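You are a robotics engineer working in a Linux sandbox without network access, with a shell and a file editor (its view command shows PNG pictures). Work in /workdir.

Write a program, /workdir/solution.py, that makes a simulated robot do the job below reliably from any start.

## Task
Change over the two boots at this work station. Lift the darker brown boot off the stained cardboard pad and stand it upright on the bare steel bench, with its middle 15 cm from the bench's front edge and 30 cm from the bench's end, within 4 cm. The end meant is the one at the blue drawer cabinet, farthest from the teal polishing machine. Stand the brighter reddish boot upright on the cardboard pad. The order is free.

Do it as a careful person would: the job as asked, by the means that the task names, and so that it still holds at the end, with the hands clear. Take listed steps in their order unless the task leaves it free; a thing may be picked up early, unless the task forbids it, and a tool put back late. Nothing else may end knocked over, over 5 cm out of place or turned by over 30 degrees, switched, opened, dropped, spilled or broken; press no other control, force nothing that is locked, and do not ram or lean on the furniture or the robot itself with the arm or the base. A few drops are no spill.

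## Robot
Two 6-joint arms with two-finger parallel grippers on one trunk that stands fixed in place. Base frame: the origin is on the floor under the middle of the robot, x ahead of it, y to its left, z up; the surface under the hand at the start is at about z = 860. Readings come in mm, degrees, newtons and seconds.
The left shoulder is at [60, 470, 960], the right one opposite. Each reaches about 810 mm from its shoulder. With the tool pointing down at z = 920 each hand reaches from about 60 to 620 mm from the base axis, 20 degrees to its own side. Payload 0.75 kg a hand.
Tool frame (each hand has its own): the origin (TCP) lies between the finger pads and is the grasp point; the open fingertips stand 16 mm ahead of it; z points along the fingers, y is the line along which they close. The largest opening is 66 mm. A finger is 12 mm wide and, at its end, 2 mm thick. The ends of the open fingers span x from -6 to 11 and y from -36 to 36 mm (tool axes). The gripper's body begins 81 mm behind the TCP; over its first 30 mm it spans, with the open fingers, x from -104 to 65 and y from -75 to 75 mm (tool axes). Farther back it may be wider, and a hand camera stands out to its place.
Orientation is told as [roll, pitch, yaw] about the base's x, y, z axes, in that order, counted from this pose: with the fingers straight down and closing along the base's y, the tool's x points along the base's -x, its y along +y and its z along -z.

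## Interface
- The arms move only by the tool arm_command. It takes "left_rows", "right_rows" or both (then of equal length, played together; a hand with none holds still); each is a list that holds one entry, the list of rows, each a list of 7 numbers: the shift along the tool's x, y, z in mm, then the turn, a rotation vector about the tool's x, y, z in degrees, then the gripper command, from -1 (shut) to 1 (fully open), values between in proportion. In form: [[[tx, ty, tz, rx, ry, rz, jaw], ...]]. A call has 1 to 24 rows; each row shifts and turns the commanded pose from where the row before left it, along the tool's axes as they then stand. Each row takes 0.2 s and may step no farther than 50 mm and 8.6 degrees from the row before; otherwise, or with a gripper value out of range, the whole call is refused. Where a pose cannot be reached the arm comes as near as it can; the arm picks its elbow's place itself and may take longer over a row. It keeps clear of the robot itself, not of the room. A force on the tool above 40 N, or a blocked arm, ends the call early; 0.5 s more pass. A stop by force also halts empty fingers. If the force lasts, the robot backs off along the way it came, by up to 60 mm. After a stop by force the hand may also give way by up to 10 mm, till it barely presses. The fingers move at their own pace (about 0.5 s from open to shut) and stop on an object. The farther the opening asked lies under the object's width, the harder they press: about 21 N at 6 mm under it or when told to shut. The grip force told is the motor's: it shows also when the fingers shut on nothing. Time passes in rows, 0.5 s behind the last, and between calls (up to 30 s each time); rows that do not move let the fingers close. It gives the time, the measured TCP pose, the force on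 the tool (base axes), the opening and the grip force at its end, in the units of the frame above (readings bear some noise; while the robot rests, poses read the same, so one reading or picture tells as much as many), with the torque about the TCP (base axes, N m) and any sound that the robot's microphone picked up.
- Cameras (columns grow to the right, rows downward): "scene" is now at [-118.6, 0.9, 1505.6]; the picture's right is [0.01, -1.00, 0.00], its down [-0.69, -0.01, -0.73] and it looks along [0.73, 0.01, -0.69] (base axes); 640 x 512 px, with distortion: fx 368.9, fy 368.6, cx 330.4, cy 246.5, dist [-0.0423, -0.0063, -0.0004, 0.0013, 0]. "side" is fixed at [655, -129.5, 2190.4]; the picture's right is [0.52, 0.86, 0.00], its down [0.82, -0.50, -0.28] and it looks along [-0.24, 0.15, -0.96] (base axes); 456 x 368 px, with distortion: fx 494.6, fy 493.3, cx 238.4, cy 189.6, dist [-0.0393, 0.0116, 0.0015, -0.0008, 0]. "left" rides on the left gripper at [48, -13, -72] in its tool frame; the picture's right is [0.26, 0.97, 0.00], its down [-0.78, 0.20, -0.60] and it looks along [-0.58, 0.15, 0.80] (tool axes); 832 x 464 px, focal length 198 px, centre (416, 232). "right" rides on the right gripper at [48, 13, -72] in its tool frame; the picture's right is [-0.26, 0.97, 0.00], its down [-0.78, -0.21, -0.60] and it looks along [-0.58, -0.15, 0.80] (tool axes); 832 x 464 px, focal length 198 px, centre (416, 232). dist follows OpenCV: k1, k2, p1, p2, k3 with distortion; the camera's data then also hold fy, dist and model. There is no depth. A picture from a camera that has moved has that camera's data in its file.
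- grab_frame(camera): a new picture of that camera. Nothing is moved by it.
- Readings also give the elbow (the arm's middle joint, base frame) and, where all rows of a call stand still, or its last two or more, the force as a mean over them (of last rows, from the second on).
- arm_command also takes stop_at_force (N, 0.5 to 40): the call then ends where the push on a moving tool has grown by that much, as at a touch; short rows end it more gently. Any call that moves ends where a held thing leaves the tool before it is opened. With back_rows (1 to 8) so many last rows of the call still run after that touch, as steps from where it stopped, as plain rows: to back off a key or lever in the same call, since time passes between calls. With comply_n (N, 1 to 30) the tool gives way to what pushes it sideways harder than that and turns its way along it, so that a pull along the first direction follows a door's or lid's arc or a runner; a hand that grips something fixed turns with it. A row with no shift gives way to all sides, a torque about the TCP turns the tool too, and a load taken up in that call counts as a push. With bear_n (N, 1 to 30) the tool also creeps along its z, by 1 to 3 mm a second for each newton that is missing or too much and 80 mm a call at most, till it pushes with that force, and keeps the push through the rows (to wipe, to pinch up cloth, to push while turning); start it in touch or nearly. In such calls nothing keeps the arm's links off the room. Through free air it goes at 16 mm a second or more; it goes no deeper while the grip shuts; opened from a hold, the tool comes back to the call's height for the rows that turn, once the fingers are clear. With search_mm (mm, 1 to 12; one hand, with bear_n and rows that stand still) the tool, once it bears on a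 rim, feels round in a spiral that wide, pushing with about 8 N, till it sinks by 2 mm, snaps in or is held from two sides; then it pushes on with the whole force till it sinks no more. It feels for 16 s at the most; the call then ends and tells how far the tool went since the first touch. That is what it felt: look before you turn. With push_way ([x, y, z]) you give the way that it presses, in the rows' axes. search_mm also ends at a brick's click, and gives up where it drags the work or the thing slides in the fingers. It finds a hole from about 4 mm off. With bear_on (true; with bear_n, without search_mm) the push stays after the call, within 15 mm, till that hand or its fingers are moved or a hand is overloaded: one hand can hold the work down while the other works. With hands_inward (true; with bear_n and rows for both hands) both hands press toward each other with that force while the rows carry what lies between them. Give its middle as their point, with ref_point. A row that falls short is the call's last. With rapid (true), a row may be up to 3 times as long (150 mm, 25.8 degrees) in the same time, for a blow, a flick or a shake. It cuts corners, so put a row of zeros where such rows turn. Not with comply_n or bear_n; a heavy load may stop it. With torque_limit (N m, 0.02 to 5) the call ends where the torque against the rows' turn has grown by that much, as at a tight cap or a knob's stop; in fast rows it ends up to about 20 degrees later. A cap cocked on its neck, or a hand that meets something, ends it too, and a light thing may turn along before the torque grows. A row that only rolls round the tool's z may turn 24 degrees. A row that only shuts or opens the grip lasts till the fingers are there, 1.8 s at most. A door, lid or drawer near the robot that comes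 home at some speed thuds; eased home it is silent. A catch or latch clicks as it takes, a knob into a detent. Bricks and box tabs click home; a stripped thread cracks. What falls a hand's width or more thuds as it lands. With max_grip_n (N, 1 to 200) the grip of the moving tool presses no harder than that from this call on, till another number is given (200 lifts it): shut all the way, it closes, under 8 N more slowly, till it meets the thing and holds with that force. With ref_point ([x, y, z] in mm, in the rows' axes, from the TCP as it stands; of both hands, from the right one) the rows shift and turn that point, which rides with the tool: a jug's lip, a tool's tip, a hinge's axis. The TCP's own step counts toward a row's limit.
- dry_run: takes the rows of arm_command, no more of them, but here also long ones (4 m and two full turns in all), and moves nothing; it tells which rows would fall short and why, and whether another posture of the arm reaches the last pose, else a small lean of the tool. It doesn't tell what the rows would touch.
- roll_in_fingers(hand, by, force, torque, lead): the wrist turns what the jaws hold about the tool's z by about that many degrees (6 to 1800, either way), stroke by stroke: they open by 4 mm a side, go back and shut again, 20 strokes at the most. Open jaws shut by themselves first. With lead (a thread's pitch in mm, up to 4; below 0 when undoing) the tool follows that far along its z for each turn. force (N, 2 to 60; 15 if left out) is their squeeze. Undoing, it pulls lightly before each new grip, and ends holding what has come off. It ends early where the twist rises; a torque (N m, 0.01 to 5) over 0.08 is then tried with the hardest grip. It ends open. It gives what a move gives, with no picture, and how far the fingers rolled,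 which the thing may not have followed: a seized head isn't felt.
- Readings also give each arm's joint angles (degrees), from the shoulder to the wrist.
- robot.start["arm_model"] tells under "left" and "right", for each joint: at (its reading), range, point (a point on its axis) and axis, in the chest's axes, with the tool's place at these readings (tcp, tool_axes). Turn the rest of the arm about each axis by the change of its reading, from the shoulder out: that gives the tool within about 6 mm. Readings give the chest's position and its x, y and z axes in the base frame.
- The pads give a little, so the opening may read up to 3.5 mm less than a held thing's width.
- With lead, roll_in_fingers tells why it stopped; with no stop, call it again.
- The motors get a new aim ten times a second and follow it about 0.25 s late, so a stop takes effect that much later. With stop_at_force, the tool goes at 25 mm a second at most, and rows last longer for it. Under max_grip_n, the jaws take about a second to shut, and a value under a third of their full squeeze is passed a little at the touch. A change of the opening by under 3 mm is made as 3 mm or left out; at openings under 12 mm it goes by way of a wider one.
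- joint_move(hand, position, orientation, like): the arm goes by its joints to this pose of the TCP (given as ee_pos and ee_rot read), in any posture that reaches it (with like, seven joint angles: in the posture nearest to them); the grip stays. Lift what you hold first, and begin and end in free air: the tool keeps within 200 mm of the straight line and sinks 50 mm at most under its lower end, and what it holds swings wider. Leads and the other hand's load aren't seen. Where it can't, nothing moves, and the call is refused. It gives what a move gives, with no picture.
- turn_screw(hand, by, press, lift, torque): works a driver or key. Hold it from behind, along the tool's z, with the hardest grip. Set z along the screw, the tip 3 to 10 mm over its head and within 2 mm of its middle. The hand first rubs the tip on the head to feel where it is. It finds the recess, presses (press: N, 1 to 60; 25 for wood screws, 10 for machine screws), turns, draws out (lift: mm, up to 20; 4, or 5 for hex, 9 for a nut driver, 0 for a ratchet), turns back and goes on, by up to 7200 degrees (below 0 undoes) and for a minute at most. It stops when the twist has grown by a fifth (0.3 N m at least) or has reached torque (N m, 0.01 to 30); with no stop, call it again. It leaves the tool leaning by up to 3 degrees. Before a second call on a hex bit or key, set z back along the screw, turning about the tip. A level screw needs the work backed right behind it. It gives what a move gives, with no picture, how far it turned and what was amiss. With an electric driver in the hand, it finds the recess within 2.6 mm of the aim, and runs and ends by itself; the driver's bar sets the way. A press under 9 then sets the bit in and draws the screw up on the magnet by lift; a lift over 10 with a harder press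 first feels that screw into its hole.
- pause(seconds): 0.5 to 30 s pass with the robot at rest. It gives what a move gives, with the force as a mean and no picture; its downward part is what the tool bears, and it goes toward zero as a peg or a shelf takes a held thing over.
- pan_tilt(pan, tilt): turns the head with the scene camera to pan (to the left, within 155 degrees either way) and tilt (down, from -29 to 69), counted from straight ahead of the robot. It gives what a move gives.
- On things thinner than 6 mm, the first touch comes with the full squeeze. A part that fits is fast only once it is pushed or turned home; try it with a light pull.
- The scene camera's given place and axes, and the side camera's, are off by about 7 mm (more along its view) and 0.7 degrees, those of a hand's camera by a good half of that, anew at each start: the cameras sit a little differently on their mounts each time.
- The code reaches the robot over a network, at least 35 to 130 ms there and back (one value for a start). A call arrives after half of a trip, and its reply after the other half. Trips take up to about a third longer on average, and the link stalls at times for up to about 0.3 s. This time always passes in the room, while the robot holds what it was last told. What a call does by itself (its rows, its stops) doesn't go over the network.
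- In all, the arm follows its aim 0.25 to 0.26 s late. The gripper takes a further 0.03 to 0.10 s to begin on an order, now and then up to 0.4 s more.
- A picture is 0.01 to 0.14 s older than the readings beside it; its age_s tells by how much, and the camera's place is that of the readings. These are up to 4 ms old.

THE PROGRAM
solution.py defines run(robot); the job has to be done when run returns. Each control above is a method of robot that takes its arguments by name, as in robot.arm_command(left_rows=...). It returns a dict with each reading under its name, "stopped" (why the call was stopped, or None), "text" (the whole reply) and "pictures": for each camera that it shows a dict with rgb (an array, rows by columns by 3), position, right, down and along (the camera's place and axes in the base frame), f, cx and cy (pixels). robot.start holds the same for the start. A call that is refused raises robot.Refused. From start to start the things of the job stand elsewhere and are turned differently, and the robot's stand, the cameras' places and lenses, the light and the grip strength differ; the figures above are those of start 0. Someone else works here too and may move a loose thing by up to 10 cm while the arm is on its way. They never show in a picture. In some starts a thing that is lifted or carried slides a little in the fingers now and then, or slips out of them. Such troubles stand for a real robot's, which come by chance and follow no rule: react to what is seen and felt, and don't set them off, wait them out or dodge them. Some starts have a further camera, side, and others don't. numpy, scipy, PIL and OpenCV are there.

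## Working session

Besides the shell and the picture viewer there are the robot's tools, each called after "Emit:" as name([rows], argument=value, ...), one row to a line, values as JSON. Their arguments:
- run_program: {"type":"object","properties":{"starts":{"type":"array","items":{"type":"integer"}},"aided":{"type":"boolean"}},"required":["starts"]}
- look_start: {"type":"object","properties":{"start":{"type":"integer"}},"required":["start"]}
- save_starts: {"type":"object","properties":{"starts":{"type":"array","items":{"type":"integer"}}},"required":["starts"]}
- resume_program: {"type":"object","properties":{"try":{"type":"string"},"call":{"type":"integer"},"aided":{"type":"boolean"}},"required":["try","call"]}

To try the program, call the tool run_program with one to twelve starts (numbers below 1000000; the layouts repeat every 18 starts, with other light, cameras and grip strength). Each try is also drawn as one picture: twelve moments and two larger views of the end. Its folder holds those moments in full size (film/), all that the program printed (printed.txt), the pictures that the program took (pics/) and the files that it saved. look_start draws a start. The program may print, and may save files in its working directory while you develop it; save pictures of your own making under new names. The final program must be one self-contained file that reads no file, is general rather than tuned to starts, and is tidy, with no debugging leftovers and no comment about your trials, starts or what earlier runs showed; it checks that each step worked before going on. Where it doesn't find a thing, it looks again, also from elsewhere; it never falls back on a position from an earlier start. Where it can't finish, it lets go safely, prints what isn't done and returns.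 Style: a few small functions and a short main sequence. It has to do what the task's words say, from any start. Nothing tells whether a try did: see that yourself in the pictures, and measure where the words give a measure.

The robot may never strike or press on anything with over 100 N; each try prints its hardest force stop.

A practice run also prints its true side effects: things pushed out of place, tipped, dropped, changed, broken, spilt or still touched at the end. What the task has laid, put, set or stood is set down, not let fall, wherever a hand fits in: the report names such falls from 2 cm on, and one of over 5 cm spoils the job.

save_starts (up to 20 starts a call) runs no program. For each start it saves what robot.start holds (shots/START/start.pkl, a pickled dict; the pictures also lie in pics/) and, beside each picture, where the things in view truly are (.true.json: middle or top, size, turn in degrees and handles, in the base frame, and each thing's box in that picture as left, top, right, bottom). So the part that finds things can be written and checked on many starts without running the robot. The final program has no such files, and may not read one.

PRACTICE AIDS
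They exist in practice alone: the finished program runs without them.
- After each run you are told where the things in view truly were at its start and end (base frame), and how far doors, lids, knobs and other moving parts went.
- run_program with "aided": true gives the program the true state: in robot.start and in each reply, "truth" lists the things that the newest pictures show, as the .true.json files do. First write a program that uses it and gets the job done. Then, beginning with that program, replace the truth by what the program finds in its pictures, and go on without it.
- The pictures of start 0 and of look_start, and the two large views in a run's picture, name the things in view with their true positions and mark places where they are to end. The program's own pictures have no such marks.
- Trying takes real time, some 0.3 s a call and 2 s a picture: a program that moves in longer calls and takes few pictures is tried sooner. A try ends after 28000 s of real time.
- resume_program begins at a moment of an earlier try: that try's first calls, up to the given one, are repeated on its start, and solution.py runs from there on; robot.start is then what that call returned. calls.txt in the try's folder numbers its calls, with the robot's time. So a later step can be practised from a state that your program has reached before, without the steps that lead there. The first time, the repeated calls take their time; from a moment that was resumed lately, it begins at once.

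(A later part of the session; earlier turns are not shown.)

Emit:
run_program(starts=[18,19,20,21,22,24,25,27,28,30,32,34], aided=true)

```text
start 18: the program ran to its end; ended at 146 s after 154 calls; force stops 0; side effects: none; picture: runs/013_start18/film.png
truly, at the start (base frame, mm): dark right boot middle [579.0, 179.0, 962.0], turned 90.0 degrees; reddish left boot middle [348.0, 249.0, 959.0], turned -91.0 degrees; stained cardboard pad middle [590.0, 230.0, 862.0], turned 90.0 degrees
truly, at the end (base frame, mm): dark right boot middle [446.0, -141.0, 958.0], turned -33.0 degrees; reddish left boot middle [623.0, 273.0, 962.0], turned -89.0 degrees; stained cardboard pad middle [595.0, 222.0, 862.0], turned 91.0 degrees
 8.3] [-0.5 -0.8  0.3] span 354 w 66.0 redd(348,249,959 y-91 t0 f860)
    see 0.67 grip [ 347.7  262.9 1011.6] ypr [-88.1  -1.3  -2.8] moved [-4.1  2.5  1.9] tcp in boot [6.6 1.1 2.6]
    take t121 [ 349.6  262.  1007.4] err [ 0.3 -0.9 -0.2] [-0.  -0.1 -0.2] span 350 w 66.0 redd(348,249,959 y-91 t0 f860)
    see 0.71 grip [ 348.6  263.1 1011.8] ypr [-87.9  -1.2  -2.8] moved [-0.2  0.9  0.2] tcp in boot [ 1.   1.2 -4.3]
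    grip -1 w 9.5 F 33 [ 349.4  261.5 1007.2] redd(345,246,958 y-84 t0 f860)
    carry t124 [ 346.1  265.9 1030.8] err [ -3.3   4.4 -11.4] [1.1 1.3 0.6] span 368 w 5.1 redd(351,258,981 y-94 t13 f861)
    carry t125 [ 348.9  260.4 1041.5] err [-0.5 -1.1 -0.7] [-0.1  0.5 -0.2] span 374 w 5.1 redd(354,251,992 y-95 t13 f875)
    carry t127 [ 387.5  261.7 1043.4] err [-1.9  0.5  1.2] [-0.2  0.1  0.1] span 396 w 5.1 redd(393,253,994 y-94 t13 f876)
    carry t128 [ 430.2  259.6 1042.8] err [ 0.8 -1.2  0.6] [-0.2  0.2  0.1] span 424 w 5.1 redd(435,251,993 y-94 t13 f874)
    carry t130 [ 470.3  258.5 1042.4] err [ 0.9 -2.   0.2] [-0.   0.  -0.2] span 452 w 5.1 redd(475,251,992 y-94 t13 f873)
    carry t132 [ 510.3  260.5 1043. ] err [0.9 0.4 0.8] [ 0.1 -0.2 -0.1] span 481 w 5.1 redd(515,253,992 y-94 t13 f873)
    carry t133 [ 549.8  259.7 1042.9] err [ 0.4 -0.1  0.7] [ 0.1 -0.1 -0.1] span 512 w 5.1 redd(554,253,992 y-94 t13 f872)
    carry t135 [ 592.3  283.3 1040.6] err [ 1.1  0.3 -1.6] [-0.4  0.6  0. ] span 539 w 4.8 redd(595,276,989 y-94 t12 f870)
    carry t136 [ 593.6  283.7 1040.7] err [ 2.4  0.7 -1.5] [-0.   0.1  0.1] span 539 w 4.8 redd(597,277,990 y-94 t13 f870)
    carry t138 [ 596.5  286.7 1020.6] err [ 2.9  3.  23.4] [-0.6 -2.5  0.2] span 523 w 5.4 redd(601,275,970 y-90 t13 f861)
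    grip 1 w 66.0 F 0 [ 595.5  284.5 1016.1] redd(608,275,969 y-89 t9 f861)
    let_go t141 [ 594.1  284.6 1062.4] err [-1.4  0.1 -9.6] [0.7 1.  0.1] span 546 w 66.0 redd(623,273,962 y-89 t0 f864)
    let_go t142 [ 595.5  282.7 1069.5] err [ 0.  -1.8 -2.5] [-0.   0.3  0.1] span 548 w 66.0 redd(623,273,962 y-89 t0 f864)
    let_go t143 [ 545.2  301.7 1126.7] err [3.2 0.3 6.7] [-0.5 -1.  -0. ] span 534 w 66.0 redd(623,273,962 y-89 t0 f864)
SURVEY t146 bench (313,-445,860 y-1) pad (303,682,0 y90) [458. 228.] {'dark': '(146,312,0 y-31)', 'reddish': '(335,737,0 y-91)'} | true dark(446,-141,958 y-33 t0 f860) redd(623,273,962 y-89 t0 f864) stai(595,222,862 y91 t0 f860)
END t146 dark(446,-141,958 y-33 t0 f860) redd(623,273,962 y-89 t0 f864) stai(595,222,862 y91 t0 f860)

start 19: the program ran to its end; ended at 690 s after 639 calls; force stops 19, the hardest at 40 N; side effects: none; picture: runs/013_start19/film.png
truly, at the start (base frame, mm): dark right boot middle [629.0, 179.0, 962.0], turned 90.0 degrees; reddish left boot middle [405.0, 247.0, 959.0], turned 90.0 degrees; stained cardboard pad middle [640.0, 230.0, 862.0], turned 90.0 degrees
truly, at the end (base frame, mm): dark right boot middle [442.0, 25.0, 958.0], turned 64.0 degrees; finishing bench top top [692.0, 750.0, 860.0], turned -90.0 degrees; reddish left boot middle [444.0, 361.0, 959.0], turned 83.0 degrees; stained cardboard pad middle [646.0, 238.0, 862.0], turned 90.0 degrees; inspection ticket middle [790.0, 0.0, 860.0], turned -89.0 degrees
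y64 t0 f860)
   !! STOPPED stopped in row 17 (right hand): the arm was blocked; the commanded pose is now the measured one
    let_go t667 [ 401.6   -7.  1091.9] err [  1.6 463.  -78.1] [  4.4  17.8 -14. ] span 604 w 65.9 dark(442,25,958 y64 t0 f860)
    let_go t668 [ 401.6   -7.  1091.9] err [  1.6 463.  -78.1] [  4.4  17.8 -14. ] span 604 w 65.9 dark(442,25,958 y64 t0 f860)
SURVEY t669 bench (354,-448,860 y1) pad (298,679,0 y89) [420. 218.] {'dark': '(91,468,0 y64)', 'reddish': '(100,793,0 y81)'} | true dark(442,25,958 y64 t0 f860) redd(444,361,959 y83 t0 f860) stai(646,238,862 y90 t0 f860)
MOVE dark Goal(place=(150, 300), yaw=None, on_pad=False)
  plan ('left', -1, 45) cost 142 obst 1 (435,22,860 y66) -> (415,2,860 y86) span 540 590 590
    see 0.94 grip [ 448.1   16.6 1015.6] ypr [65.2 -2.9  0.7] moved [  8.4 -14.5  -1.4] tcp in boot [  2.2 175.2  98.1]
  plan ('left', -1, 45) cost 151 obst 1 (451,24,860 y66) -> (431,23,860 y86) span 547 578 578
    see 0.91 grip [ 447.8   16.5 1015.8] ypr [65.3 -3.   0.5] moved [-0.2  0.3  0.1] tcp in boot [  2.1 174.4  99.3]
  plan ('left', -1, 45) cost 151 obst 1 (451,24,860 y66) -> (431,23,860 y86) span 546 578 578
    see 0.94 grip [ 448.8   15.8 1015.6] ypr [65.1 -3.1  1. ] moved [-0.2 -1.3 -0.1] tcp in boot [  1.7 176.4  98.5]
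    take t683 [ 288.7   85.7 1117.1] err [-159.    69.9   93.5] [-1.1  0.3  1.3] span 469 w 65.9 dark(442,25,958 y64 t0 f860)
    see 0.94 grip [ 448.7   16.  1015.5] ypr [65.1 -3.   0.9] moved [ 0.1  0.2 -0.1] tcp in boot [  1.3 176.1  98.9]
    take t684 [ 288.6   85.8 1117.1] err [-159.    69.8   93.6] [-1.1  0.2  1.3] span 469 w 65.9 dark(442,25,958 y64 t0 f860)
    see 0.90 grip [ 448.5   16.2 1015.6] ypr [65.2 -3.   0.8] moved [0.1 0.3 0.1] tcp in boot [  1.5 175.7  99.2]
    take t685 [ 288.7   85.8 1117. ] err [-158.7   69.6   -0.1] [-1.   0.2  1.1] span 469 w 65.9 dark(442,25,958 y64 t0 f860)
    see 0.91 grip [ 448.3   16.3 1015.7] ypr [65.2 -3.   0.7] moved [0.  0.2 0.1] tcp in boot [  1.5 175.3  99.1]
With the dark boot: the hand does not get to it.
SURVEY t690 bench (354,-448,860 y1) pad (298,679,0 y89) [420. 218.] {'dark': '(91,468,0 y64)', 'reddish': '(100,793,0 y81)'} | true dark(442,25,958 y64 t0 f860) redd(444,361,959 y83 t0 f860) stai(646,238,862 y90 t0 f860)
Not done: the dark boot has not been stood in its place.
Not done: the reddish boot has not been stood in its place.
END t690 dark(442,25,958 y64 t0 f860) redd(444,361,959 y83 t0 f860) stai(646,238,862 y90 t0 f860)

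start 20: the program ran to its end; ended at 260 s after 253 calls; force stops 1, the hardest at 40 N; side effects: none; picture: runs/013_start20/film.png
truly, at the start (base frame, mm): dark right boot middle [579.0, 129.0, 962.0], turned 90.0 degrees; finishing bench top top [642.0, 700.0, 860.0], turned -90.0 degrees; reddish left boot middle [384.0, 253.0, 959.0], turned 102.0 degrees; stained cardboard pad middle [590.0, 180.0, 862.0], turned 90.0 degrees
truly, at the end (base frame, mm): dark right boot middle [453.0, -197.0, 958.0], turned -42.0 degrees; finishing bench top top [642.0, 700.0, 860.0], turned -90.0 degrees; reddish left boot middle [600.0, 211.0, 962.0], turned 86.0 degrees; stained cardboard pad middle [599.0, 189.0, 862.0], turned 90.0 degrees
plan ('left', -1, 35) cost 68 obst 1 (376,334,860 y100) -> (600,218,860 y90) span 394 582 582
    see 0.71 grip [ 378.   326.1 1018.4] ypr [101.6   1.2  -4.1] moved [ 0.3 -0.6 -1.2] tcp in boot [-7.3  9.1 67.4]
    take t234 [ 376.9  325.6 1022.8] err [-1.4 -0.6  2.4] [-0.6 -0.  -0.2] span 361 w 66.0 redd(370,336,959 y100 t0 f860)
    see 0.56 grip [ 376.1  326.  1018.8] ypr [101.5   1.   -4. ] moved [0.3 1.8 0.5] tcp in boot [-0.6 -1.   3.9]
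    grip -1 w 9.6 F 30 [ 377.4  325.7 1021.8] redd(369,339,958 y97 t0 f860)
    carry t237 [ 375.5  326.9 1046. ] err [ -1.9   1.2 -10.8] [0.9 1.2 0.2] span 378 w 8.8 redd(367,338,982 y98 t1 f880)
    carry t238 [ 376.7  326.  1056.6] err [-0.7  0.3 -0.2] [-0.   0.3  0.2] span 383 w 8.8 redd(369,336,993 y98 t3 f887)
    carry t239 [ 416.5  306.3 1059.5] err [-1.2 -0.1  2.7] [-0.1 -0.1  0. ] span 416 w 8.8 redd(410,316,995 y98 t3 f889)
    carry t241 [ 456.5  307.2 1056.2] err [-1.2  0.1 -0.6] [-0.   0.1  0.1] span 439 w 8.8 redd(450,317,992 y98 t3 f886)
    carry t243 [ 497.9  306.6 1055.7] err [ 0.2 -1.2 -1.1] [ 0.1  0.2 -0.3] span 468 w 8.8 redd(492,317,992 y98 t3 f886)
    carry t244 [ 540.8  270.9 1057.6] err [2.4 2.4 0.8] [-0.2 -0.  -0.1] span 515 w 8.8 redd(536,281,994 y98 t3 f887)
    carry t246 [ 578.8  228.4 1056.6] err [ 1.1 -0.7 -0.2] [0.2 0.1 0.4] span 550 w 8.8 redd(576,239,993 y88 t3 f886)
    carry t248 [ 600.9  208.9 1056.8] err [ 0.4 -1.4  0. ] [ 0.2 -0.2 -0.2] span 574 w 8.8 redd(599,220,993 y88 t4 f886)
    carry t249 [ 599.8  208.4 1057.8] err [-0.7 -1.9  1. ] [ 0.2  0.2 -0.3] span 575 w 8.8 redd(597,219,995 y88 t3 f888)
    carry t251 [ 599.6  203.7 1029.9] err [-0.2 -4.7 18.1] [-1.  -1.4 -0.4] span 559 w 9.2 redd(597,216,967 y86 t3 f862)
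    grip 1 w 66.0 F 0 [ 601.4  207.9 1028.4] redd(600,211,962 y86 t0 f864)
    let_go t254 [ 601.1  208.3 1061.7] err [ -0.3   0.4 -10.3] [ 0.4  0.5 -0.1] span 574 w 66.0 redd(600,211,962 y86 t0 f864)
    let_go t255 [ 602.5  207.6 1071.9] err [ 1.1 -0.3 -0.1] [0.3 0.3 0.2] span 580 w 66.0 redd(600,211,962 y86 t0 f864)
    let_go t256 [ 551.1  233.1 1121.4] err [ 2.9 -0.7  1.4] [-0.4 -0.4  0. ] span 556 w 66.0 redd(600,211,962 y86 t0 f864)
SURVEY t260 bench (305,-487,860 y1) pad (305,692,0 y89) [449.  222.7] {'dark': '(153,306,0 y-42)', 'reddish': '(311,713,0 y85)'} | true dark(453,-197,958 y-42 t0 f860) redd(600,211,962 y86 t0 f864) stai(599,189,862 y90 t0 f860)
END t260 dark(453,-197,958 y-42 t0 f860) redd(600,211,962 y86 t0 f864) stai(599,189,862 y90 t0 f860)

start 21: the program ran to its end; ended at 393 s after 367 calls; force stops 2, the hardest at 40 N; side effects: none; picture: runs/013_start21/film.png
truly, at the start (base frame, mm): dark right boot middle [579.0, 129.0, 962.0], turned 90.0 degrees; reddish left boot middle [373.0, 189.0, 959.0], turned 94.0 degrees; stained cardboard pad middle [590.0, 180.0, 862.0], turned 90.0 degrees
truly, at the end (base frame, mm): dark right boot middle [464.0, -200.0, 958.0], turned 81.0 degrees; finishing bench top top [642.0, 700.0, 860.0], turned -90.0 degrees; reddish left boot middle [593.0, 243.0, 962.0], turned 83.0 degrees; stained cardboard pad middle [579.0, 225.0, 862.0], turned 87.0 degrees
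406 555 549
    see 0.74 grip [ 405.5  309.9 1015.3] ypr [89.5 -2.7 -1.1] moved [-3.8  7.5 -3.2] tcp in boot [ 0.  12.5 64. ]
  plan ('left', -1, 35) cost 59 obst 1 (406,318,860 y89) -> (582,266,860 y89) span 403 551 545
    see 0.74 grip [ 405.5  309.9 1015.1] ypr [89.5 -2.7 -1.3] moved [ 0.  -0.  -0.2] tcp in boot [-1.6 11.8 65.1]
    take t370 [ 405.2  306.5 1020.6] err [-0.7 -3.3  3.5] [-0.5 -0.4 -0.4] span 373 w 66.1 redd(396,309,959 y90 t0 f860)
    see 0.77 grip [ 406.4  306.1 1015.8] ypr [89.2 -3.1 -1.6] moved [-3.7 -0.9  0.8] tcp in boot [0.6 1.  4.8]
    grip -1 w 10.6 F 25 [ 406.3  306.9 1019.3] redd(395,313,958 y85 t0 f860)
    carry t373 [ 403.5  308.3 1043.3] err [ -2.8   1.4 -11. ] [ 0.8  1.2 -0.1] span 389 w 7.4 redd(398,311,982 y94 t7 f873)
    carry t374 [ 406.7  306.2 1055.4] err [ 0.4 -0.7  1.1] [0.1 0.4 0.1] span 396 w 7.4 redd(402,308,994 y94 t8 f883)
    carry t376 [ 444.4  308.3 1055.6] err [-1.9  1.4  1.3] [-0.1  0.   0.1] span 417 w 7.4 redd(441,311,994 y94 t9 f883)
    carry t377 [ 486.4  305.  1054.6] err [ 0.1 -1.9  0.3] [-0.1  0.1  0.1] span 447 w 7.4 redd(484,309,994 y94 t9 f883)
    carry t379 [ 526.1  307.9 1052.9] err [-0.2  1.  -1.4] [-0.1  0.2  0.1] span 473 w 7.4 redd(524,312,993 y94 t9 f881)
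    carry t381 [ 568.1  268.6 1055.7] err [1.8 1.7 1.4] [-0.  -0.1 -0.1] span 522 w 7.4 redd(567,273,996 y93 t10 f884)
    carry t382 [ 583.4  256.2 1054.7] err [0.7 1.2 0.4] [ 0.2 -0.2  0.1] span 538 w 7.4 redd(583,261,995 y94 t10 f884)
    carry t383 [ 584.2  254.6 1054.3] err [ 1.5 -0.4  0. ] [ 0.  -0.   0.2] span 540 w 7.4 redd(583,259,994 y94 t9 f883)
    carry t385 [ 583.2  241.7 1028.5] err [ -1.  -12.9  19.2] [-1.7 -1.8 -0.6] span 526 w 7.9 redd(582,249,969 y92 t9 f863)
    grip 1 w 65.7 F 0 [ 587.   250.4 1025.4] redd(589,249,966 y92 t5 f863)
    let_go t388 [ 585.8  250.5 1062.1] err [-1.2  0.1 -9.9] [ 0.7  1.3 -0.3] span 544 w 65.9 redd(593,243,962 y83 t0 f864)
    let_go t389 [ 586.9  250.  1066.1] err [-0.1 -0.4 -5.9] [ 0.5  0.8 -0.2] span 545 w 65.9 redd(593,243,962 y83 t0 f864)
    let_go t390 [ 536.9  275.3 1128.2] err [2.7 3.3 8.2] [-0.7 -1.7  0.3] span 527 w 65.9 redd(593,243,962 y83 t0 f864)
SURVEY t393 bench (300,-512,860 y-0) pad (276,715,0 y87) [438.  220.3] {'dark': '(161,298,0 y82)', 'reddish': '(292,733,0 y83)'} | true dark(464,-200,958 y81 t0 f860) redd(593,243,962 y83 t0 f864) stai(579,225,862 y87 t0 f860)
END t393 dark(464,-200,958 y81 t0 f860) redd(593,243,962 y83 t0 f864) stai(579,225,862 y87 t0 f860)

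start 22: the program ran to its end; ended at 774 s after 711 calls; force stops 14, the hardest at 40 N; side effects: none; picture: runs/013_start22/film.png
truly, at the start (base frame, mm): dark right boot middle [629.0, 179.0, 962.0], turned 90.0 degrees; reddish left boot middle [406.0, 232.0, 959.0], turned 97.0 degrees; stained cardboard pad middle [640.0, 230.0, 862.0], turned 90.0 degrees
truly, at the end (base frame, mm): dark right boot middle [450.0, 2.0, 958.0], turned 72.0 degrees; reddish left boot middle [447.0, 364.0, 959.0], turned 78.0 degrees; stained cardboard pad middle [676.0, 264.0, 862.0], turned 95.0 degrees
] err [0.1 1.6 0.5] [ 0.1 -0.1  0. ] span 582 w 65.7 dark(449,4,958 y74 t0 f860)
    see 0.59 grip [ 443.3    7.5 1020. ] ypr [74.  -2.4 -1.7] moved [-0.5  3.7 -1. ] tcp in boot [ 2.1 -2.6  9.4]
    take t756 [ 444.7    6.3 1024.5] err [ 2.5 -1.2 -3.5] [-0.4  0.2 -0.6] span 581 w 65.7 dark(449,4,958 y74 t0 f860)
    see 0.62 grip [ 443.1    7.5 1020.2] ypr [74.  -2.2 -1.9] moved [-0.1  0.2  0.2] tcp in boot [-0.6 -2.   4.3]
    take t758 [ 442.7    7.2 1026.1] err [ 0.7 -0.3 -2.1] [-0.1 -0.2 -0.1] span 580 w 65.7 dark(449,4,958 y74 t0 f860)
    see 0.53 grip [ 442.7    8.  1020.1] ypr [74.1 -2.3 -1.9] moved [ 0.3  0.5 -0.1] tcp in boot [-0.5 -0.5  6. ]
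    grip -1 w 10.1 F 32 [ 441.2    6.9 1029.4] dark(447,7,959 y68 t0 f860)
    carry t761 [ 439.6    7.2 1058.5] err [-1.6  0.3 -5.9] [-0.2  0.9  0.3] span 591 w 10.1 dark(444,8,988 y68 t1 f888)
   !! STOPPED stopped in row 3 (right hand): the force on the tool passed its limit at 40 N (the readings are from after the stop); the commanded pose is now the measured one
    carry t762 [ 437.5    1.7 1035.8] err [ 14.4  36.3 -28.6] [-2.5  1.7 -8. ] span 580 w 8.8 dark(443,-2,965 y74 t4 f857)
    carry t763 [ 438.7    4.1 1031.6] err [ 1.2  2.4 12.2] [ 1.2 -1.1 -0.5] span 577 w 8.8 dark(446,3,961 y73 t3 f859)
With the dark boot: the arm was stopped on its way.
    grip 1 w 66.0 F 0 [ 437.3    4.  1026.2] dark(450,2,958 y72 t0 f860)
    let_go t766 [ 437.9    7.  1052.3] err [  0.6   3.  -19.7] [-1.7  0.9  0.2] span 593 w 66.0 dark(450,2,958 y72 t0 f860)
    let_go t767 [ 437.6    6.3 1064.1] err [ 0.3  2.3 -7.9] [-1.   0.5 -0. ] span 595 w 66.0 dark(450,2,958 y72 t0 f860)
   !! STOPPED stopped in row 1 (right hand): the force on the tool passed its limit at 40 N (the readings are from after the stop); the commanded pose is now the measured one
    let_go t768 [ 437.7    6.6 1065.3] err [ 0.4  2.6 -6.7] [-0.7  0.3  0.1] span 595 w 66.0 dark(450,2,958 y72 t0 f860)
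    let_go t769 [ 402.9  -36.6 1109.4] err [  3.    4.5 -10.6] [-0.6  0.3  0.1] span 569 w 66.0 dark(450,2,958 y72 t0 f860)
SURVEY t774 bench (355,-453,860 y0) pad (345,727,0 y94) [456.1 236.3] {'dark': '(106,461,0 y72)', 'reddish': '(106,825,0 y77)'} | true dark(450,2,958 y72 t0 f860) redd(447,364,959 y78 t0 f860) stai(676,264,862 y95 t0 f860)
Not done: the dark boot has not been stood in its place.
Not done: the reddish boot has not been stood in its place.
END t774 dark(450,2,958 y72 t0 f860) redd(447,364,959 y78 t0 f860) stai(676,264,862 y95 t0 f860)

start 24: the program ran to its end; ended at 158 s after 150 calls; force stops 0; side effects: none; picture: runs/013_start24/film.png
truly, at the start (base frame, mm): dark right boot middle [579.0, 179.0, 962.0], turned 90.0 degrees; reddish left boot middle [372.0, 278.0, 959.0], turned 78.0 degrees; stained cardboard pad middle [590.0, 230.0, 862.0], turned 90.0 degrees
truly, at the end (base frame, mm): dark right boot middle [456.0, -155.0, 958.0], turned 55.0 degrees; finishing bench top top [642.0, 750.0, 860.0], turned -90.0 degrees; reddish left boot middle [594.0, 267.0, 962.0], turned 88.0 degrees; stained cardboard pad middle [599.0, 228.0, 862.0], turned 90.0 degrees
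585
    see 0.67 grip [ 403.6  198.8 1010.8] ypr [74.8  0.3  3.1] moved [-9.4  1.7  5.7] tcp in boot [ 2.4 16.9 57.8]
  plan ('left', -1, 35) cost 59 obst 1 (406,206,860 y73) -> (591,275,860 y93) span 442 553 553
    see 0.73 grip [ 405.3  200.4 1009.1] ypr [76.6  0.2  1.5] moved [ 2.1 -1.3 -1.6] tcp in boot [-6.6 17.  66.3]
    take t134 [ 408.2  199.6 1014.8] err [ 2.6 -0.8  3.7] [-0.2 -0.2 -0.3] span 415 w 65.6 redd(400,195,959 y73 t0 f860)
    see 0.48 grip [ 409.1  199.3 1010.8] ypr [76.4 -0.3  1.1] moved [-0.2 -3.9  1.8] tcp in boot [0.1 1.  3.9]
    grip -1 w 11.2 F 31 [ 408.8  199.2 1015.2] redd(399,199,959 y67 t0 f860)
    carry t137 [ 406.3  202.3 1035.7] err [ -2.5   3.1 -14.5] [ 1.2  1.3 -0. ] span 428 w 10.8 redd(397,203,980 y68 t0 f881)
    carry t138 [ 408.9  199.1 1049. ] err [ 0.1 -0.1 -1.2] [0.2 0.5 0.1] span 435 w 10.8 redd(400,199,993 y68 t1 f892)
    carry t140 [ 446.2  200.6 1056.1] err [-2.6  0.5  5.9] [-0.2 -0.   0.4] span 457 w 10.8 redd(439,200,1000 y69 t2 f899)
    carry t141 [ 489.5  200.3 1049.1] err [ 0.7 -0.6 -1.1] [ 0.1 -0.  -0.3] span 480 w 10.8 redd(483,201,994 y68 t2 f894)
    carry t143 [ 530.5  201.  1049.5] err [ 1.7 -0.8 -0.7] [-0.6  0.  -0. ] span 506 w 10.8 redd(525,202,995 y69 t2 f893)
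    carry t145 [ 568.5  240.  1050. ] err [-0.6 -3.3 -0.2] [-0.2  0.  -0.6] span 526 w 10.8 redd(562,241,995 y78 t2 f894)
    carry t146 [ 596.6  269.  1050.3] err [ 0.9 -0.2  0.1] [-0.2  0.2  0.1] span 549 w 10.8 redd(589,270,995 y89 t2 f894)
    carry t147 [ 597.5  269.9 1050.9] err [1.8 0.7 0.7] [-0.2  0.   0.5] span 549 w 10.8 redd(590,271,996 y89 t2 f894)
    carry t149 [ 597.   266.9 1019.1] err [-0.5 -3.  13.9] [ 0.2 -1.1 -0.6] span 533 w 10.8 redd(589,268,964 y88 t2 f863)
    grip 1 w 65.6 F 0 [ 599.3  272.  1016.6] redd(594,267,962 y88 t0 f864)
    let_go t152 [ 599.6  272.4 1064.1] err [ 0.3  0.4 -7.9] [ 0.6  0.6 -0.3] span 554 w 66.0 redd(594,267,962 y88 t0 f864)
    let_go t153 [ 599.   270.8 1068. ] err [-0.3 -1.2 -4. ] [-0.   0.4  0.2] span 556 w 66.0 redd(594,267,962 y88 t0 f864)
    let_go t154 [ 547.8  290.2 1129.1] err [ 2.7 -0.5  9.1] [-0.6 -1.3  0.1] span 539 w 66.0 redd(594,267,962 y88 t0 f864)
SURVEY t158 bench (304,-461,860 y1) pad (301,678,0 y89) [440. 222.] {'dark': '(155,299,0 y57)', 'reddish': '(298,716,0 y88)'} | true dark(456,-155,958 y55 t0 f860) redd(594,267,962 y88 t0 f864) stai(599,228,862 y90 t0 f860)
END t158 dark(456,-155,958 y55 t0 f860) redd(594,267,962 y88 t0 f864) stai(599,228,862 y90 t0 f860)

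start 25: the program ran to its end; ended at 212 s after 215 calls; force stops 1, the hardest at 40 N; side effects: none; picture: runs/013_start25/film.png
truly, at the start (base frame, mm): dark right boot middle [629.0, 179.0, 962.0], turned 90.0 degrees; reddish left boot middle [407.0, 282.0, 959.0], turned 103.0 degrees; stained cardboard pad middle [640.0, 230.0, 862.0], turned 90.0 degrees
truly, at the end (base frame, mm): dark right boot middle [518.0, -153.0, 958.0], turned 78.0 degrees; finishing bench top top [692.0, 750.0, 860.0], turned -90.0 degrees; reddish left boot middle [651.0, 288.0, 962.0], turned 88.0 degrees; stained cardboard pad middle [656.0, 248.0, 862.0], turned 90.0 degrees
'left', -1, 45) cost 109 obst 1 (408,280,860 y102) -> (645,282,860 y92) span 416 562 558
    see 0.54 grip [ 409.6  272.5 1014.1] ypr [103.4   0.8  -0.8] moved [ 0.2 -0.1 -0.6] tcp in boot [-6.2 20.5 61.3]
    take t187 [ 408.7  274.5 1022.8] err [0.1 2.1 0.7] [-0.2 -0.4  0.6] span 388 w 65.9 redd(407,282,959 y103 t0 f860)
    see 0.47 grip [ 410.1  274.1 1015.2] ypr [103.2   0.9  -0.9] moved [ 1.4 -0.9  1.1] tcp in boot [0.6 1.2 7.6]
    grip -1 w 12.2 F 34 [ 410.   274.8 1021.9] redd(405,287,959 y97 t0 f860)
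    carry t190 [ 407.2  275.  1043. ] err [ -2.8   0.2 -13.9] [ 1.   1.7 -0.4] span 402 w 11.9 redd(401,289,979 y97 t2 f876)
    carry t191 [ 409.5  275.1 1056.2] err [-0.5  0.3 -0.7] [0.1 0.2 0.2] span 408 w 11.9 redd(405,288,992 y98 t1 f892)
    carry t193 [ 447.9  277.3 1064.6] err [-1.1  3.1  7.7] [-0.2 -0.3  0.1] span 413 w 11.9 redd(446,291,1000 y88 t1 f900)
    carry t194 [ 489.6  272.3 1053.7] err [ 0.6 -1.5 -3.2] [0.  0.1 0.3] span 437 w 11.9 redd(487,286,990 y88 t1 f889)
    carry t196 [ 529.4  271.8 1056.1] err [ 0.4 -1.7 -0.8] [ 0.   0.2 -0.1] span 466 w 11.9 redd(526,285,992 y88 t1 f891)
    carry t197 [ 569.6  272.  1057.3] err [ 0.6 -1.1  0.4] [-0.2  0.1 -0.3] span 495 w 11.5 redd(567,285,992 y87 t1 f892)
    carry t199 [ 608.8  272.2 1058.2] err [-0.2 -0.6  1.3] [-0.2 -0.1 -0.2] span 524 w 11.5 redd(606,285,993 y88 t1 f892)
    carry t200 [ 647.1  275.7 1056.2] err [ 1.1 -0.8 -0.7] [0.2 0.4 0.2] span 555 w 11.5 redd(643,289,991 y88 t1 f890)
    carry t201 [ 648.1  275.7 1053.7] err [ 2.1 -0.8 -3.2] [ 0.2  0.3 -0.2] span 554 w 11.5 redd(644,289,988 y88 t1 f887)
    carry t203 [ 649.1  275.5 1029. ] err [ 1.  -0.2 17.1] [-0.8 -1.5  0.1] span 540 w 11.5 redd(647,288,964 y88 t2 f863)
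    grip 1 w 65.9 F 0 [ 649.   275.6 1029.6] redd(651,288,962 y88 t0 f864)
    let_go t206 [ 648.1  275.8 1055.3] err [ -0.9   0.2 -16.7] [ 0.5  1.  -0.3] span 552 w 65.9 redd(651,288,962 y88 t0 f864)
    let_go t207 [ 649.4  275.4 1074.3] err [ 0.4 -0.2  2.3] [-0.1  0.   0. ] span 558 w 65.9 redd(651,288,962 y88 t0 f864)
    let_go t208 [ 592.2  295.3 1128.7] err [1.7 0.4 8.7] [-0.1 -0.9  0.4] span 532 w 65.9 redd(651,288,962 y88 t0 f864)
SURVEY t212 bench (341,-438,860 y-0) pad (301,698,0 y90) [448. 222.] {'dark': '(166,296,0 y81)', 'reddish': '(300,736,0 y89)'} | true dark(518,-153,958 y78 t0 f860) redd(651,288,962 y88 t0 f864) stai(656,248,862 y90 t0 f860)
END t212 dark(518,-153,958 y78 t0 f860) redd(651,288,962 y88 t0 f864) stai(656,248,862 y90 t0 f860)

start 27: the program ran to its end; ended at 227 s after 247 calls; force stops 1, the hardest at 40 N; side effects: none; picture: runs/013_start27/film.png
truly, at the start (base frame, mm): dark right boot middle [579.0, 129.0, 962.0], turned 90.0 degrees; reddish left boot middle [366.0, 185.0, 959.0], turned 110.0 degrees; stained cardboard pad middle [590.0, 180.0, 862.0], turned 90.0 degrees
truly, at the end (base frame, mm): dark right boot middle [461.0, -212.0, 958.0], turned 53.0 degrees; finishing bench top top [642.0, 700.0, 860.0], turned -90.0 degrees; reddish left boot middle [592.0, 209.0, 962.0], turned 86.0 degrees; stained cardboard pad middle [592.0, 185.0, 862.0], turned 90.0 degrees
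    take t202 [ 394.9  291.4 1027.1] err [ 1.9 -1.2  5.8] [-0.3 -0.2  0. ] span 363 w 65.9 redd(389,309,959 y81 t0 f860)
    see 0.70 grip [ 388.6  293.1 1018.7] ypr [78.6  1.2 -3.5] moved [-0.3  4.2 -0.4] tcp in boot [-0.6 -7.1  8. ]
    take t203 [ 390.6  294.4 1018. ] err [ 1.7  1.3 -2.7] [0.1 0.3 0.1] span 355 w 65.9 redd(389,309,959 y81 t0 f860)
    see 0.57 grip [ 386.9  293.1 1018.9] ypr [78.2  1.2 -3.7] moved [-0.4  1.6  0.3] tcp in boot [ 2.1 -3.3 -1.1]
    take t204 [ 388.8  292.9 1022.9] err [ 1.6 -0.2  2. ] [-0.2 -0.4  0.2] span 355 w 65.9 redd(389,309,959 y81 t0 f860)
    see 0.57 grip [ 387.6  292.7 1019.2] ypr [78.5  1.2 -3.8] moved [-0.3 -0.8  0.2] tcp in boot [ 0.4 -1.4  3.6]
    grip -1 w 9.1 F 27 [ 386.4  293.  1023.9] redd(387,312,959 y76 t0 f860)
    carry t207 [ 385.   295.2 1046.2] err [ -1.4   2.2 -12.7] [1.  1.2 0.4] span 372 w 9.0 redd(384,312,980 y77 t1 f878)
    carry t208 [ 386.7  291.7 1058.7] err [ 0.3 -1.3 -0.2] [ 0.1  0.3 -0.4] span 378 w 9.0 redd(387,308,992 y76 t2 f888)
    carry t209 [ 424.6  293.9 1060.3] err [-1.8  0.6  1.4] [-0.1  0.5  0.1] span 401 w 8.8 redd(424,309,994 y77 t2 f890)
    carry t211 [ 466.7  294.6 1059.2] err [0.3 0.9 0.3] [-0.2  0.3  0.2] span 427 w 8.8 redd(467,309,993 y77 t3 f887)
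    carry t212 [ 506.9  272.2 1058.8] err [ 0.3 -1.8 -0.1] [ 0.  -0.2 -0.4] span 462 w 8.8 redd(507,286,992 y76 t3 f887)
    carry t214 [ 549.8  237.5 1059.1] err [2.9 3.1 0.2] [ 0.  -0.2  0.3] span 509 w 8.8 redd(550,252,992 y77 t3 f887)
    carry t216 [ 590.6  197.1 1059.9] err [-0.  -2.9  1. ] [-0.   0.5 -0.4] span 572 w 8.7 redd(589,211,993 y86 t2 f889)
    carry t217 [ 591.8  197.9 1052.7] err [ 1.2 -2.1 -6.2] [0.5 0.3 0.3] span 570 w 8.7 redd(590,212,986 y87 t2 f883)
    carry t219 [ 589.5  194.5 1031.5] err [-2.3 -3.4 17.6] [-0.9 -1.6 -0.5] span 554 w 9.0 redd(589,211,965 y86 t2 f863)
    grip 1 w 65.9 F 0 [ 591.6  196.8 1030.7] redd(592,209,962 y86 t0 f864)
    let_go t222 [ 591.2  199.1 1069.6] err [-0.4  2.3 -2.4] [0.3 0.2 0.4] span 571 w 65.9 redd(592,209,962 y86 t0 f864)
    let_go t223 [ 541.8  225.9 1121.2] err [ 3.7 -0.3  1.2] [-0.3 -0.2 -0. ] span 549 w 65.9 redd(592,209,962 y86 t0 f864)
SURVEY t227 bench (314,-519,860 y0) pad (299,689,0 y90) [444. 226.] {'dark': '(160,295,0 y54)', 'reddish': '(302,714,0 y85)'} | true dark(461,-212,958 y53 t0 f860) redd(592,209,962 y86 t0 f864) stai(592,185,862 y90 t0 f860)
END t227 dark(461,-212,958 y53 t0 f860) redd(592,209,962 y86 t0 f864) stai(592,185,862 y90 t0 f860)

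start 28: the program ran to its end; ended at 141 s after 145 calls; force stops 0; side effects: none; picture: runs/013_start28/film.png
truly, at the start (base frame, mm): dark right boot middle [579.0, 179.0, 962.0], turned 90.0 degrees; reddish left boot middle [396.0, 249.0, 959.0], turned 88.0 degrees; stained cardboard pad middle [590.0, 230.0, 862.0], turned 90.0 degrees
truly, at the end (base frame, mm): dark right boot middle [448.0, -138.0, 958.0], turned 35.0 degrees; finishing bench top top [642.0, 750.0, 860.0], turned -90.0 degrees; reddish left boot middle [597.0, 261.0, 962.0], turned 90.0 degrees; stained cardboard pad middle [589.0, 235.0, 862.0], turned 90.0 degrees
 grip [ 392.5  234.5 1012.1] ypr [86.9  3.7  1.7] moved [-0.5 -0.1  1.4] tcp in boot [-6.1 17.3 56.2]
    take t116 [ 397.5  230.5 1022.7] err [ 4.7 -4.1  8.6] [-1.3 -0.7 -0.2] span 400 w 65.9 redd(396,249,959 y88 t0 f860)
    see 0.82 grip [ 391.7  238.3 1012.5] ypr [86.6  3.6  1.3] moved [3.7 1.  0.6] tcp in boot [-8.1 -6.   9.9]
    take t118 [ 392.9  238.5 1013.6] err [ 0.8  0.1 -0.9] [-0.3  0.3  0.4] span 392 w 65.9 redd(396,249,959 y88 t0 f860)
    see 0.73 grip [ 392.   238.8 1012.7] ypr [86.6  3.6  1.2] moved [ 0.5 -0.2  0.2] tcp in boot [-0.3 -0.9  0.9]
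    grip -1 w 10.7 F 21 [ 392.3  239.4 1014.7] redd(394,253,959 y83 t0 f860)
    carry t120 [ 390.7  241.5 1039. ] err [ -1.6   2.1 -10.7] [0.9 1.3 0.3] span 409 w 7.8 redd(396,254,981 y92 t6 f876)
    carry t121 [ 391.   241.3 1048.3] err [-1.3  1.9 -1.4] [0.3 0.3 0.2] span 410 w 7.8 redd(398,253,990 y92 t7 f883)
    carry t123 [ 429.9  238.  1054.3] err [-2.4 -1.1  4.6] [-0.3 -0.3 -0.1] span 435 w 7.8 redd(436,249,996 y92 t8 f888)
    carry t124 [ 473.6  239.  1049. ] err [ 1.3  0.3 -0.7] [-0.1  0.1  0.1] span 460 w 7.8 redd(478,250,990 y92 t7 f883)
    carry t126 [ 512.2  237.4 1048.6] err [-0.1 -1.  -1.1] [-0.4 -0.  -0.2] span 485 w 7.8 redd(516,247,989 y92 t7 f881)
    carry t128 [ 555.   236.4 1050.6] err [ 2.7 -1.6  0.9] [0.3 0.2 0.2] span 519 w 7.8 redd(558,247,991 y92 t6 f885)
    carry t129 [ 583.6  258.  1048.6] err [ 0.3  1.6 -1.1] [-0.   0.3  0. ] span 530 w 7.8 redd(585,267,988 y92 t6 f882)
    carry t130 [ 584.8  257.8 1049.7] err [1.5 1.4 0. ] [-0.2 -0.1 -0.1] span 530 w 7.8 redd(587,267,989 y92 t6 f882)
    carry t132 [ 582.4  249.7 1027.4] err [-2.4 -8.1 22.7] [-1.6 -1.9 -0.1] span 514 w 8.1 redd(585,260,967 y90 t7 f862)
    grip 1 w 65.9 F 0 [ 586.4  256.6 1024. ] redd(592,261,965 y90 t3 f863)
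    let_go t135 [ 582.6  255.4 1059.3] err [ -3.8  -1.2 -12.7] [ 0.8  1.4 -0.5] span 531 w 65.9 redd(597,261,962 y90 t0 f864)
    let_go t136 [ 586.   255.5 1069.9] err [-0.4 -1.1 -2.1] [ 0.1  0.4 -0.4] span 535 w 65.9 redd(597,261,962 y90 t0 f864)
    let_go t137 [ 537.6  275.8 1125.9] err [ 4.2 -1.1  5.9] [-0.7 -1.3  0.3] span 519 w 65.9 redd(597,261,962 y90 t0 f864)
SURVEY t141 bench (287,-448,860 y-1) pad (292,685,0 y90) [449.3 225.5] {'dark': '(148,311,0 y37)', 'reddish': '(304,709,0 y90)'} | true dark(448,-138,958 y35 t0 f860) redd(597,261,962 y90 t0 f864) stai(589,235,862 y90 t0 f860)
END t141 dark(448,-138,958 y35 t0 f860) redd(597,261,962 y90 t0 f864) stai(589,235,862 y90 t0 f860)

start 30: the program ran to its end; ended at 160 s after 150 calls; force stops 0; side effects: none; picture: runs/013_start30/film.png
truly, at the start (base frame, mm): dark right boot middle [579.0, 179.0, 962.0], turned 90.0 degrees; reddish left boot middle [389.0, 264.0, 959.0], turned 76.0 degrees; stained cardboard pad middle [590.0, 230.0, 862.0], turned 90.0 degrees
truly, at the end (base frame, mm): dark right boot middle [452.0, -154.0, 958.0], turned 19.0 degrees; finishing bench top top [642.0, 750.0, 860.0], turned -90.0 degrees; reddish left boot middle [590.0, 261.0, 962.0], turned 85.0 degrees; stained cardboard pad middle [589.0, 234.0, 862.0], turned 90.0 degrees
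2 12.3 64.1]
  plan ('left', -1, 25) cost 69 obst 1 (384,219,860 y76) -> (593,267,860 y86) span 460 584 584
    see 0.64 grip [ 380.9  213.5 1016. ] ypr [79.9 -0.4 -3.8] moved [ 1.6  1.8 -2.2] tcp in boot [-7.   3.3 70.3]
    take t135 [ 381.3  211.2 1016.4] err [-1.2 -2.1  4.4] [-0.3  0.2 -0.2] span 430 w 65.9 redd(376,220,959 y78 t0 f860)
    see 0.63 grip [ 376.5  211.6 1017.1] ypr [79.7 -0.8 -3.5] moved [-2.7  3.9  1.3] tcp in boot [ 0.5 -4.7 -1. ]
    take t136 [ 380.4  213.1 1012.8] err [ 2.2  1.8 -0.3] [0.  0.1 0.3] span 428 w 65.9 redd(376,220,959 y78 t0 f860)
    see 0.66 grip [ 376.5  211.5 1016.9] ypr [79.7 -1.  -3.6] moved [-0.1  0.  -0.1] tcp in boot [ 2.2 -3.3 -4.4]
    grip -1 w 7.8 F 20 [ 380.1  212.4 1013.1] redd(375,221,958 y74 t0 f860)
    carry t139 [ 378.9  213.3 1034.5] err [ -1.2   0.9 -13.6] [ 1.3  1.5 -0.1] span 444 w 7.2 redd(374,221,980 y76 t1 f878)
    carry t141 [ 380.3  213.2 1047.2] err [ 0.2  0.8 -0.9] [ 0.2  0.3 -0.1] span 447 w 7.2 redd(376,220,992 y76 t3 f887)
    carry t142 [ 418.1  212.9 1053.2] err [-2.   0.8  5.1] [-0.2 -0.3 -0. ] span 470 w 7.0 redd(415,219,998 y76 t3 f892)
    carry t144 [ 460.4  211.4 1047.9] err [ 0.3 -0.3 -0.2] [-0.3 -0.2  0. ] span 493 w 7.0 redd(458,218,993 y76 t4 f886)
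    carry t146 [ 501.9  208.9 1048.3] err [ 1.8 -2.5  0.2] [-0.1  0.  -0.3] span 522 w 7.0 redd(500,215,994 y75 t4 f887)
    carry t147 [ 539.1  232.9 1046.7] err [-1.2  1.9 -1.4] [-0.1  0.2  0.1] span 536 w 7.0 redd(538,239,993 y76 t4 f886)
    carry t149 [ 591.8  256.4 1048. ] err [ 1.9 -2.6 -0.1] [-0.3  0.3 -0.2] span 576 w 7.0 redd(590,263,994 y85 t4 f887)
    carry t151 [ 591.1  258.8 1039.1] err [ 1.2 -0.2 -9. ] [0.4 1.  0.1] span 574 w 7.0 redd(588,266,985 y86 t3 f880)
    carry t152 [ 589.6  256.  1020.2] err [-1.5 -2.8 17.1] [-0.7 -1.2  0.2] span 561 w 7.2 redd(587,264,966 y85 t2 f862)
    grip 1 w 65.9 F 0 [ 591.9  257.9 1018.9] redd(590,261,962 y85 t0 f864)
    let_go t156 [ 591.2  259.2 1073.2] err [-0.7  1.3  1.2] [-0.  -0.3 -0.1] span 583 w 65.9 redd(590,261,962 y85 t0 f864)
    let_go t157 [ 542.2  281.1 1118.6] err [ 4.1  0.8 -1.4] [-0.2 -0.1  0.2] span 563 w 65.9 redd(590,261,962 y85 t0 f864)
SURVEY t160 bench (293,-438,860 y-1) pad (286,683,0 y90) [444. 222.] {'dark': '(151,295,0 y21)', 'reddish': '(289,708,0 y85)'} | true dark(452,-154,958 y19 t0 f860) redd(590,261,962 y85 t0 f864) stai(589,234,862 y90 t0 f860)
END t160 dark(452,-154,958 y19 t0 f860) redd(590,261,962 y85 t0 f864) stai(589,234,862 y90 t0 f860)

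start 32: the program ran to its end; ended at 218 s after 208 calls; force stops 2, the hardest at 40 N; side effects: none; picture: runs/013_start32/film.png
truly, at the start (base frame, mm): dark right boot middle [579.0, 129.0, 962.0], turned 90.0 degrees; reddish left boot middle [389.0, 197.0, 959.0], turned 80.0 degrees; stained cardboard pad middle [590.0, 180.0, 862.0], turned 90.0 degrees
truly, at the end (base frame, mm): dark right boot middle [453.0, -200.0, 958.0], turned -43.0 degrees; finishing bench top top [642.0, 700.0, 860.0], turned -90.0 degrees; reddish left boot middle [603.0, 214.0, 962.0], turned 84.0 degrees; stained cardboard pad middle [602.0, 191.0, 862.0], turned 90.0 degrees
84 584
    see 0.67 grip [ 391.   184.5 1014.6] ypr [82.8  2.2 -3.2] moved [-3.   4.8 -3. ] tcp in boot [-4.2 12.4 67.3]
  plan ('left', -1, 35) cost 64 obst 1 (393,192,860 y78) -> (602,216,860 y88) span 451 581 581
    see 0.67 grip [ 390.3  184.7 1014.1] ypr [83.3  2.3 -4.2] moved [ 0.1  0.8 -0.4] tcp in boot [-5.6  7.5 67.4]
    take t194 [ 389.4  182.3 1018.1] err [-1.2 -2.4  2. ] [-0.3  0.1 -0. ] span 426 w 65.6 redd(389,197,959 y80 t0 f860)
    see 0.68 grip [ 389.6  186.7 1014.3] ypr [83.3  2.2 -4. ] moved [1.9 0.9 0.3] tcp in boot [-4.5 -0.6  3.6]
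    grip -1 w 10.1 F 29 [ 390.3  182.8 1017.7] redd(389,196,958 y74 t0 f860)
    carry t197 [ 387.7  182.8 1037.2] err [ -2.6   0.  -15.5] [ 1.3  1.7 -0.1] span 440 w 9.7 redd(385,196,978 y75 t1 f876)
    carry t198 [ 390.5  183.5 1052.5] err [ 0.2  0.7 -0.2] [0.3 0.1 0.2] span 445 w 9.7 redd(390,195,993 y76 t2 f889)
    carry t200 [ 428.2  183.7 1058.5] err [-2.1  1.2  5.8] [-0.5 -0.3  0.3] span 465 w 9.7 redd(428,195,999 y76 t3 f893)
    carry t202 [ 470.8  181.8 1052.4] err [ 0.5 -0.3 -0.3] [-0.3 -0.1 -0.1] span 487 w 9.7 redd(471,193,993 y75 t3 f887)
    carry t203 [ 511.2  180.9 1053.5] err [ 0.9 -0.9  0.8] [ 0.   0.1 -0.4] span 514 w 9.7 redd(511,192,994 y75 t2 f889)
    carry t205 [ 550.6  179.9 1051.9] err [ 0.3 -1.5 -0.8] [-0.1  0.2 -0.1] span 541 w 9.7 redd(550,191,992 y75 t3 f887)
    carry t207 [ 601.7  205.8 1052. ] err [ 0.3 -0.7 -0.7] [-0.1  0.4 -0.2] span 577 w 9.7 redd(600,216,992 y85 t2 f888)
    carry t208 [ 603.9  207.2 1051.2] err [ 2.5  0.7 -1.5] [-0.2 -0.1  0.4] span 577 w 9.7 redd(603,217,991 y86 t3 f886)
    carry t210 [ 601.3  203.3 1023.8] err [-2.6 -3.9 16.1] [-0.3 -1.1 -0.5] span 562 w 9.9 redd(600,215,964 y84 t2 f863)
    grip 1 w 66.0 F 0 [ 604.2  207.5 1024.1] redd(603,214,962 y84 t0 f864)
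    let_go t212 [ 603.6  208.6 1064.8] err [-0.6  1.1 -7.2] [ 0.4  0.3 -0. ] span 579 w 66.0 redd(603,214,962 y84 t0 f864)
    let_go t213 [ 603.8  207.1 1072.4] err [-0.4 -0.4  0.4] [-0.2  0.2  0.1] span 583 w 66.0 redd(603,214,962 y84 t0 f864)
    let_go t214 [ 552.9  232.8 1118.5] err [ 3.5 -0.6 -1.5] [-0.2 -0.4 -0.1] span 557 w 66.0 redd(603,214,962 y84 t0 f864)
SURVEY t218 bench (289,-490,860 y-1) pad (304,689,0 y90) [444. 222.] {'dark': '(152,301,0 y-42)', 'reddish': '(309,712,0 y84)'} | true dark(453,-200,958 y-43 t0 f860) redd(603,214,962 y84 t0 f864) stai(602,191,862 y90 t0 f860)
END t218 dark(453,-200,958 y-43 t0 f860) redd(603,214,962 y84 t0 f864) stai(602,191,862 y90 t0 f860)

start 34: the program ran to its end; ended at 173 s after 179 calls; force stops 0; side effects: none; picture: runs/013_start34/film.png
truly, at the start (base frame, mm): dark right boot middle [579.0, 179.0, 962.0], turned 90.0 degrees; finishing bench top top [642.0, 750.0, 860.0], turned -90.0 degrees; reddish left boot middle [364.0, 239.0, 959.0], turned 82.0 degrees; stained cardboard pad middle [590.0, 230.0, 862.0], turned 90.0 degrees
truly, at the end (base frame, mm): dark right boot middle [455.0, -137.0, 958.0], turned -20.0 degrees; finishing bench top top [642.0, 750.0, 860.0], turned -90.0 degrees; reddish left boot middle [597.0, 255.0, 962.0], turned 87.0 degrees; stained cardboard pad middle [589.0, 232.0, 862.0], turned 90.0 degrees
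.5  66.6]
  plan ('left', -1, 35) cost 72 obst 1 (365,237,860 y81) -> (584,263,860 y91) span 415 554 550
    see 0.67 grip [ 363.   229.  1015.1] ypr [79.6 -0.3 -1.8] moved [-0.   0.8 -0. ] tcp in boot [-5.6 12.2 63.7]
    take t149 [ 362.4  230.6 1017.2] err [-1.   1.7  0.1] [0.3 0.3 0.5] span 380 w 65.5 redd(364,239,959 y82 t0 f860)
    see 0.77 grip [ 362.8  228.8 1015.7] ypr [79.6 -0.3 -1.9] moved [-0.3  0.1  0.6] tcp in boot [1.7 0.7 1.5]
    grip -1 w 11.1 F 32 [ 362.9  230.1 1017. ] redd(363,244,958 y77 t0 f860)
    carry t151 [ 361.3  232.2 1040.2] err [ -1.6   2.1 -11.8] [ 1.   1.4 -0.3] span 396 w 10.7 redd(360,245,982 y77 t1 f882)
    carry t152 [ 362.8  231.2 1051. ] err [-0.1  1.1 -1. ] [-0.1  0.1  0.3] span 400 w 10.7 redd(363,243,992 y77 t1 f891)
    carry t154 [ 403.4  228.9 1054.9] err [-0.7 -0.9  2.9] [-0.5 -0.1 -0.6] span 436 w 9.2 redd(406,238,996 y91 t6 f886)
    carry t156 [ 443.8  232.1 1051.1] err [-0.3  2.3 -0.9] [0.2 0.2 0.4] span 458 w 8.5 redd(445,242,992 y92 t6 f885)
    carry t157 [ 483.7  226.9 1052.4] err [-0.4 -2.9  0.4] [0.1 0.2 0.4] span 486 w 8.5 redd(485,236,993 y92 t6 f886)
    carry t158 [ 525.2  227.6 1052.8] err [ 1.1 -2.2  0.8] [-0.2 -0.1 -0.3] span 511 w 8.5 redd(527,237,993 y91 t6 f885)
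    carry t160 [ 564.   230.2 1050.6] err [-0.1  0.4 -1.4] [ 0.1  0.2 -0. ] span 537 w 8.5 redd(565,239,991 y92 t6 f884)
    carry t161 [ 582.1  256.4 1051.6] err [-0.6  0.4 -0.4] [0.2 0.6 0.2] span 540 w 8.5 redd(583,265,992 y92 t5 f885)
    carry t162 [ 585.6  254.9 1052.2] err [ 2.9 -1.1  0.2] [-0.4 -0.3 -0.2] span 540 w 8.5 redd(587,263,992 y92 t6 f883)
    carry t164 [ 584.5  246.9 1026.4] err [-1.1 -8.  19.4] [-1.2 -2.1 -0.7] span 523 w 8.9 redd(587,257,967 y89 t6 f863)
    grip 1 w 65.9 F 0 [ 585.   247.2 1027.2] redd(596,256,963 y89 t1 f864)
    let_go t168 [ 587.   255.9 1061.7] err [  2.    8.7 -10.3] [0.7 0.7 0.6] span 540 w 65.9 redd(597,255,962 y87 t0 f864)
    let_go t169 [ 585.8  250.3 1070. ] err [ 0.8  3.1 -2. ] [0.1 0.4 0.4] span 544 w 65.9 redd(597,255,962 y87 t0 f864)
    let_go t170 [ 535.3  269.5 1123.1] err [ 2.1 -2.8  3.1] [-0.3 -0.7  0. ] span 526 w 65.9 redd(597,255,962 y87 t0 f864)
SURVEY t173 bench (292,-446,860 y-0) pad (288,684,0 y90) [448. 220.] {'dark': '(153,312,0 y-19)', 'reddish': '(299,706,0 y87)'} | true dark(455,-137,958 y-20 t0 f860) redd(597,255,962 y87 t0 f864) stai(589,232,862 y90 t0 f860)
END t173 dark(455,-137,958 y-20 t0 f860) redd(597,255,962 y87 t0 f864) stai(589,232,862 y90 t0 f860)
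```

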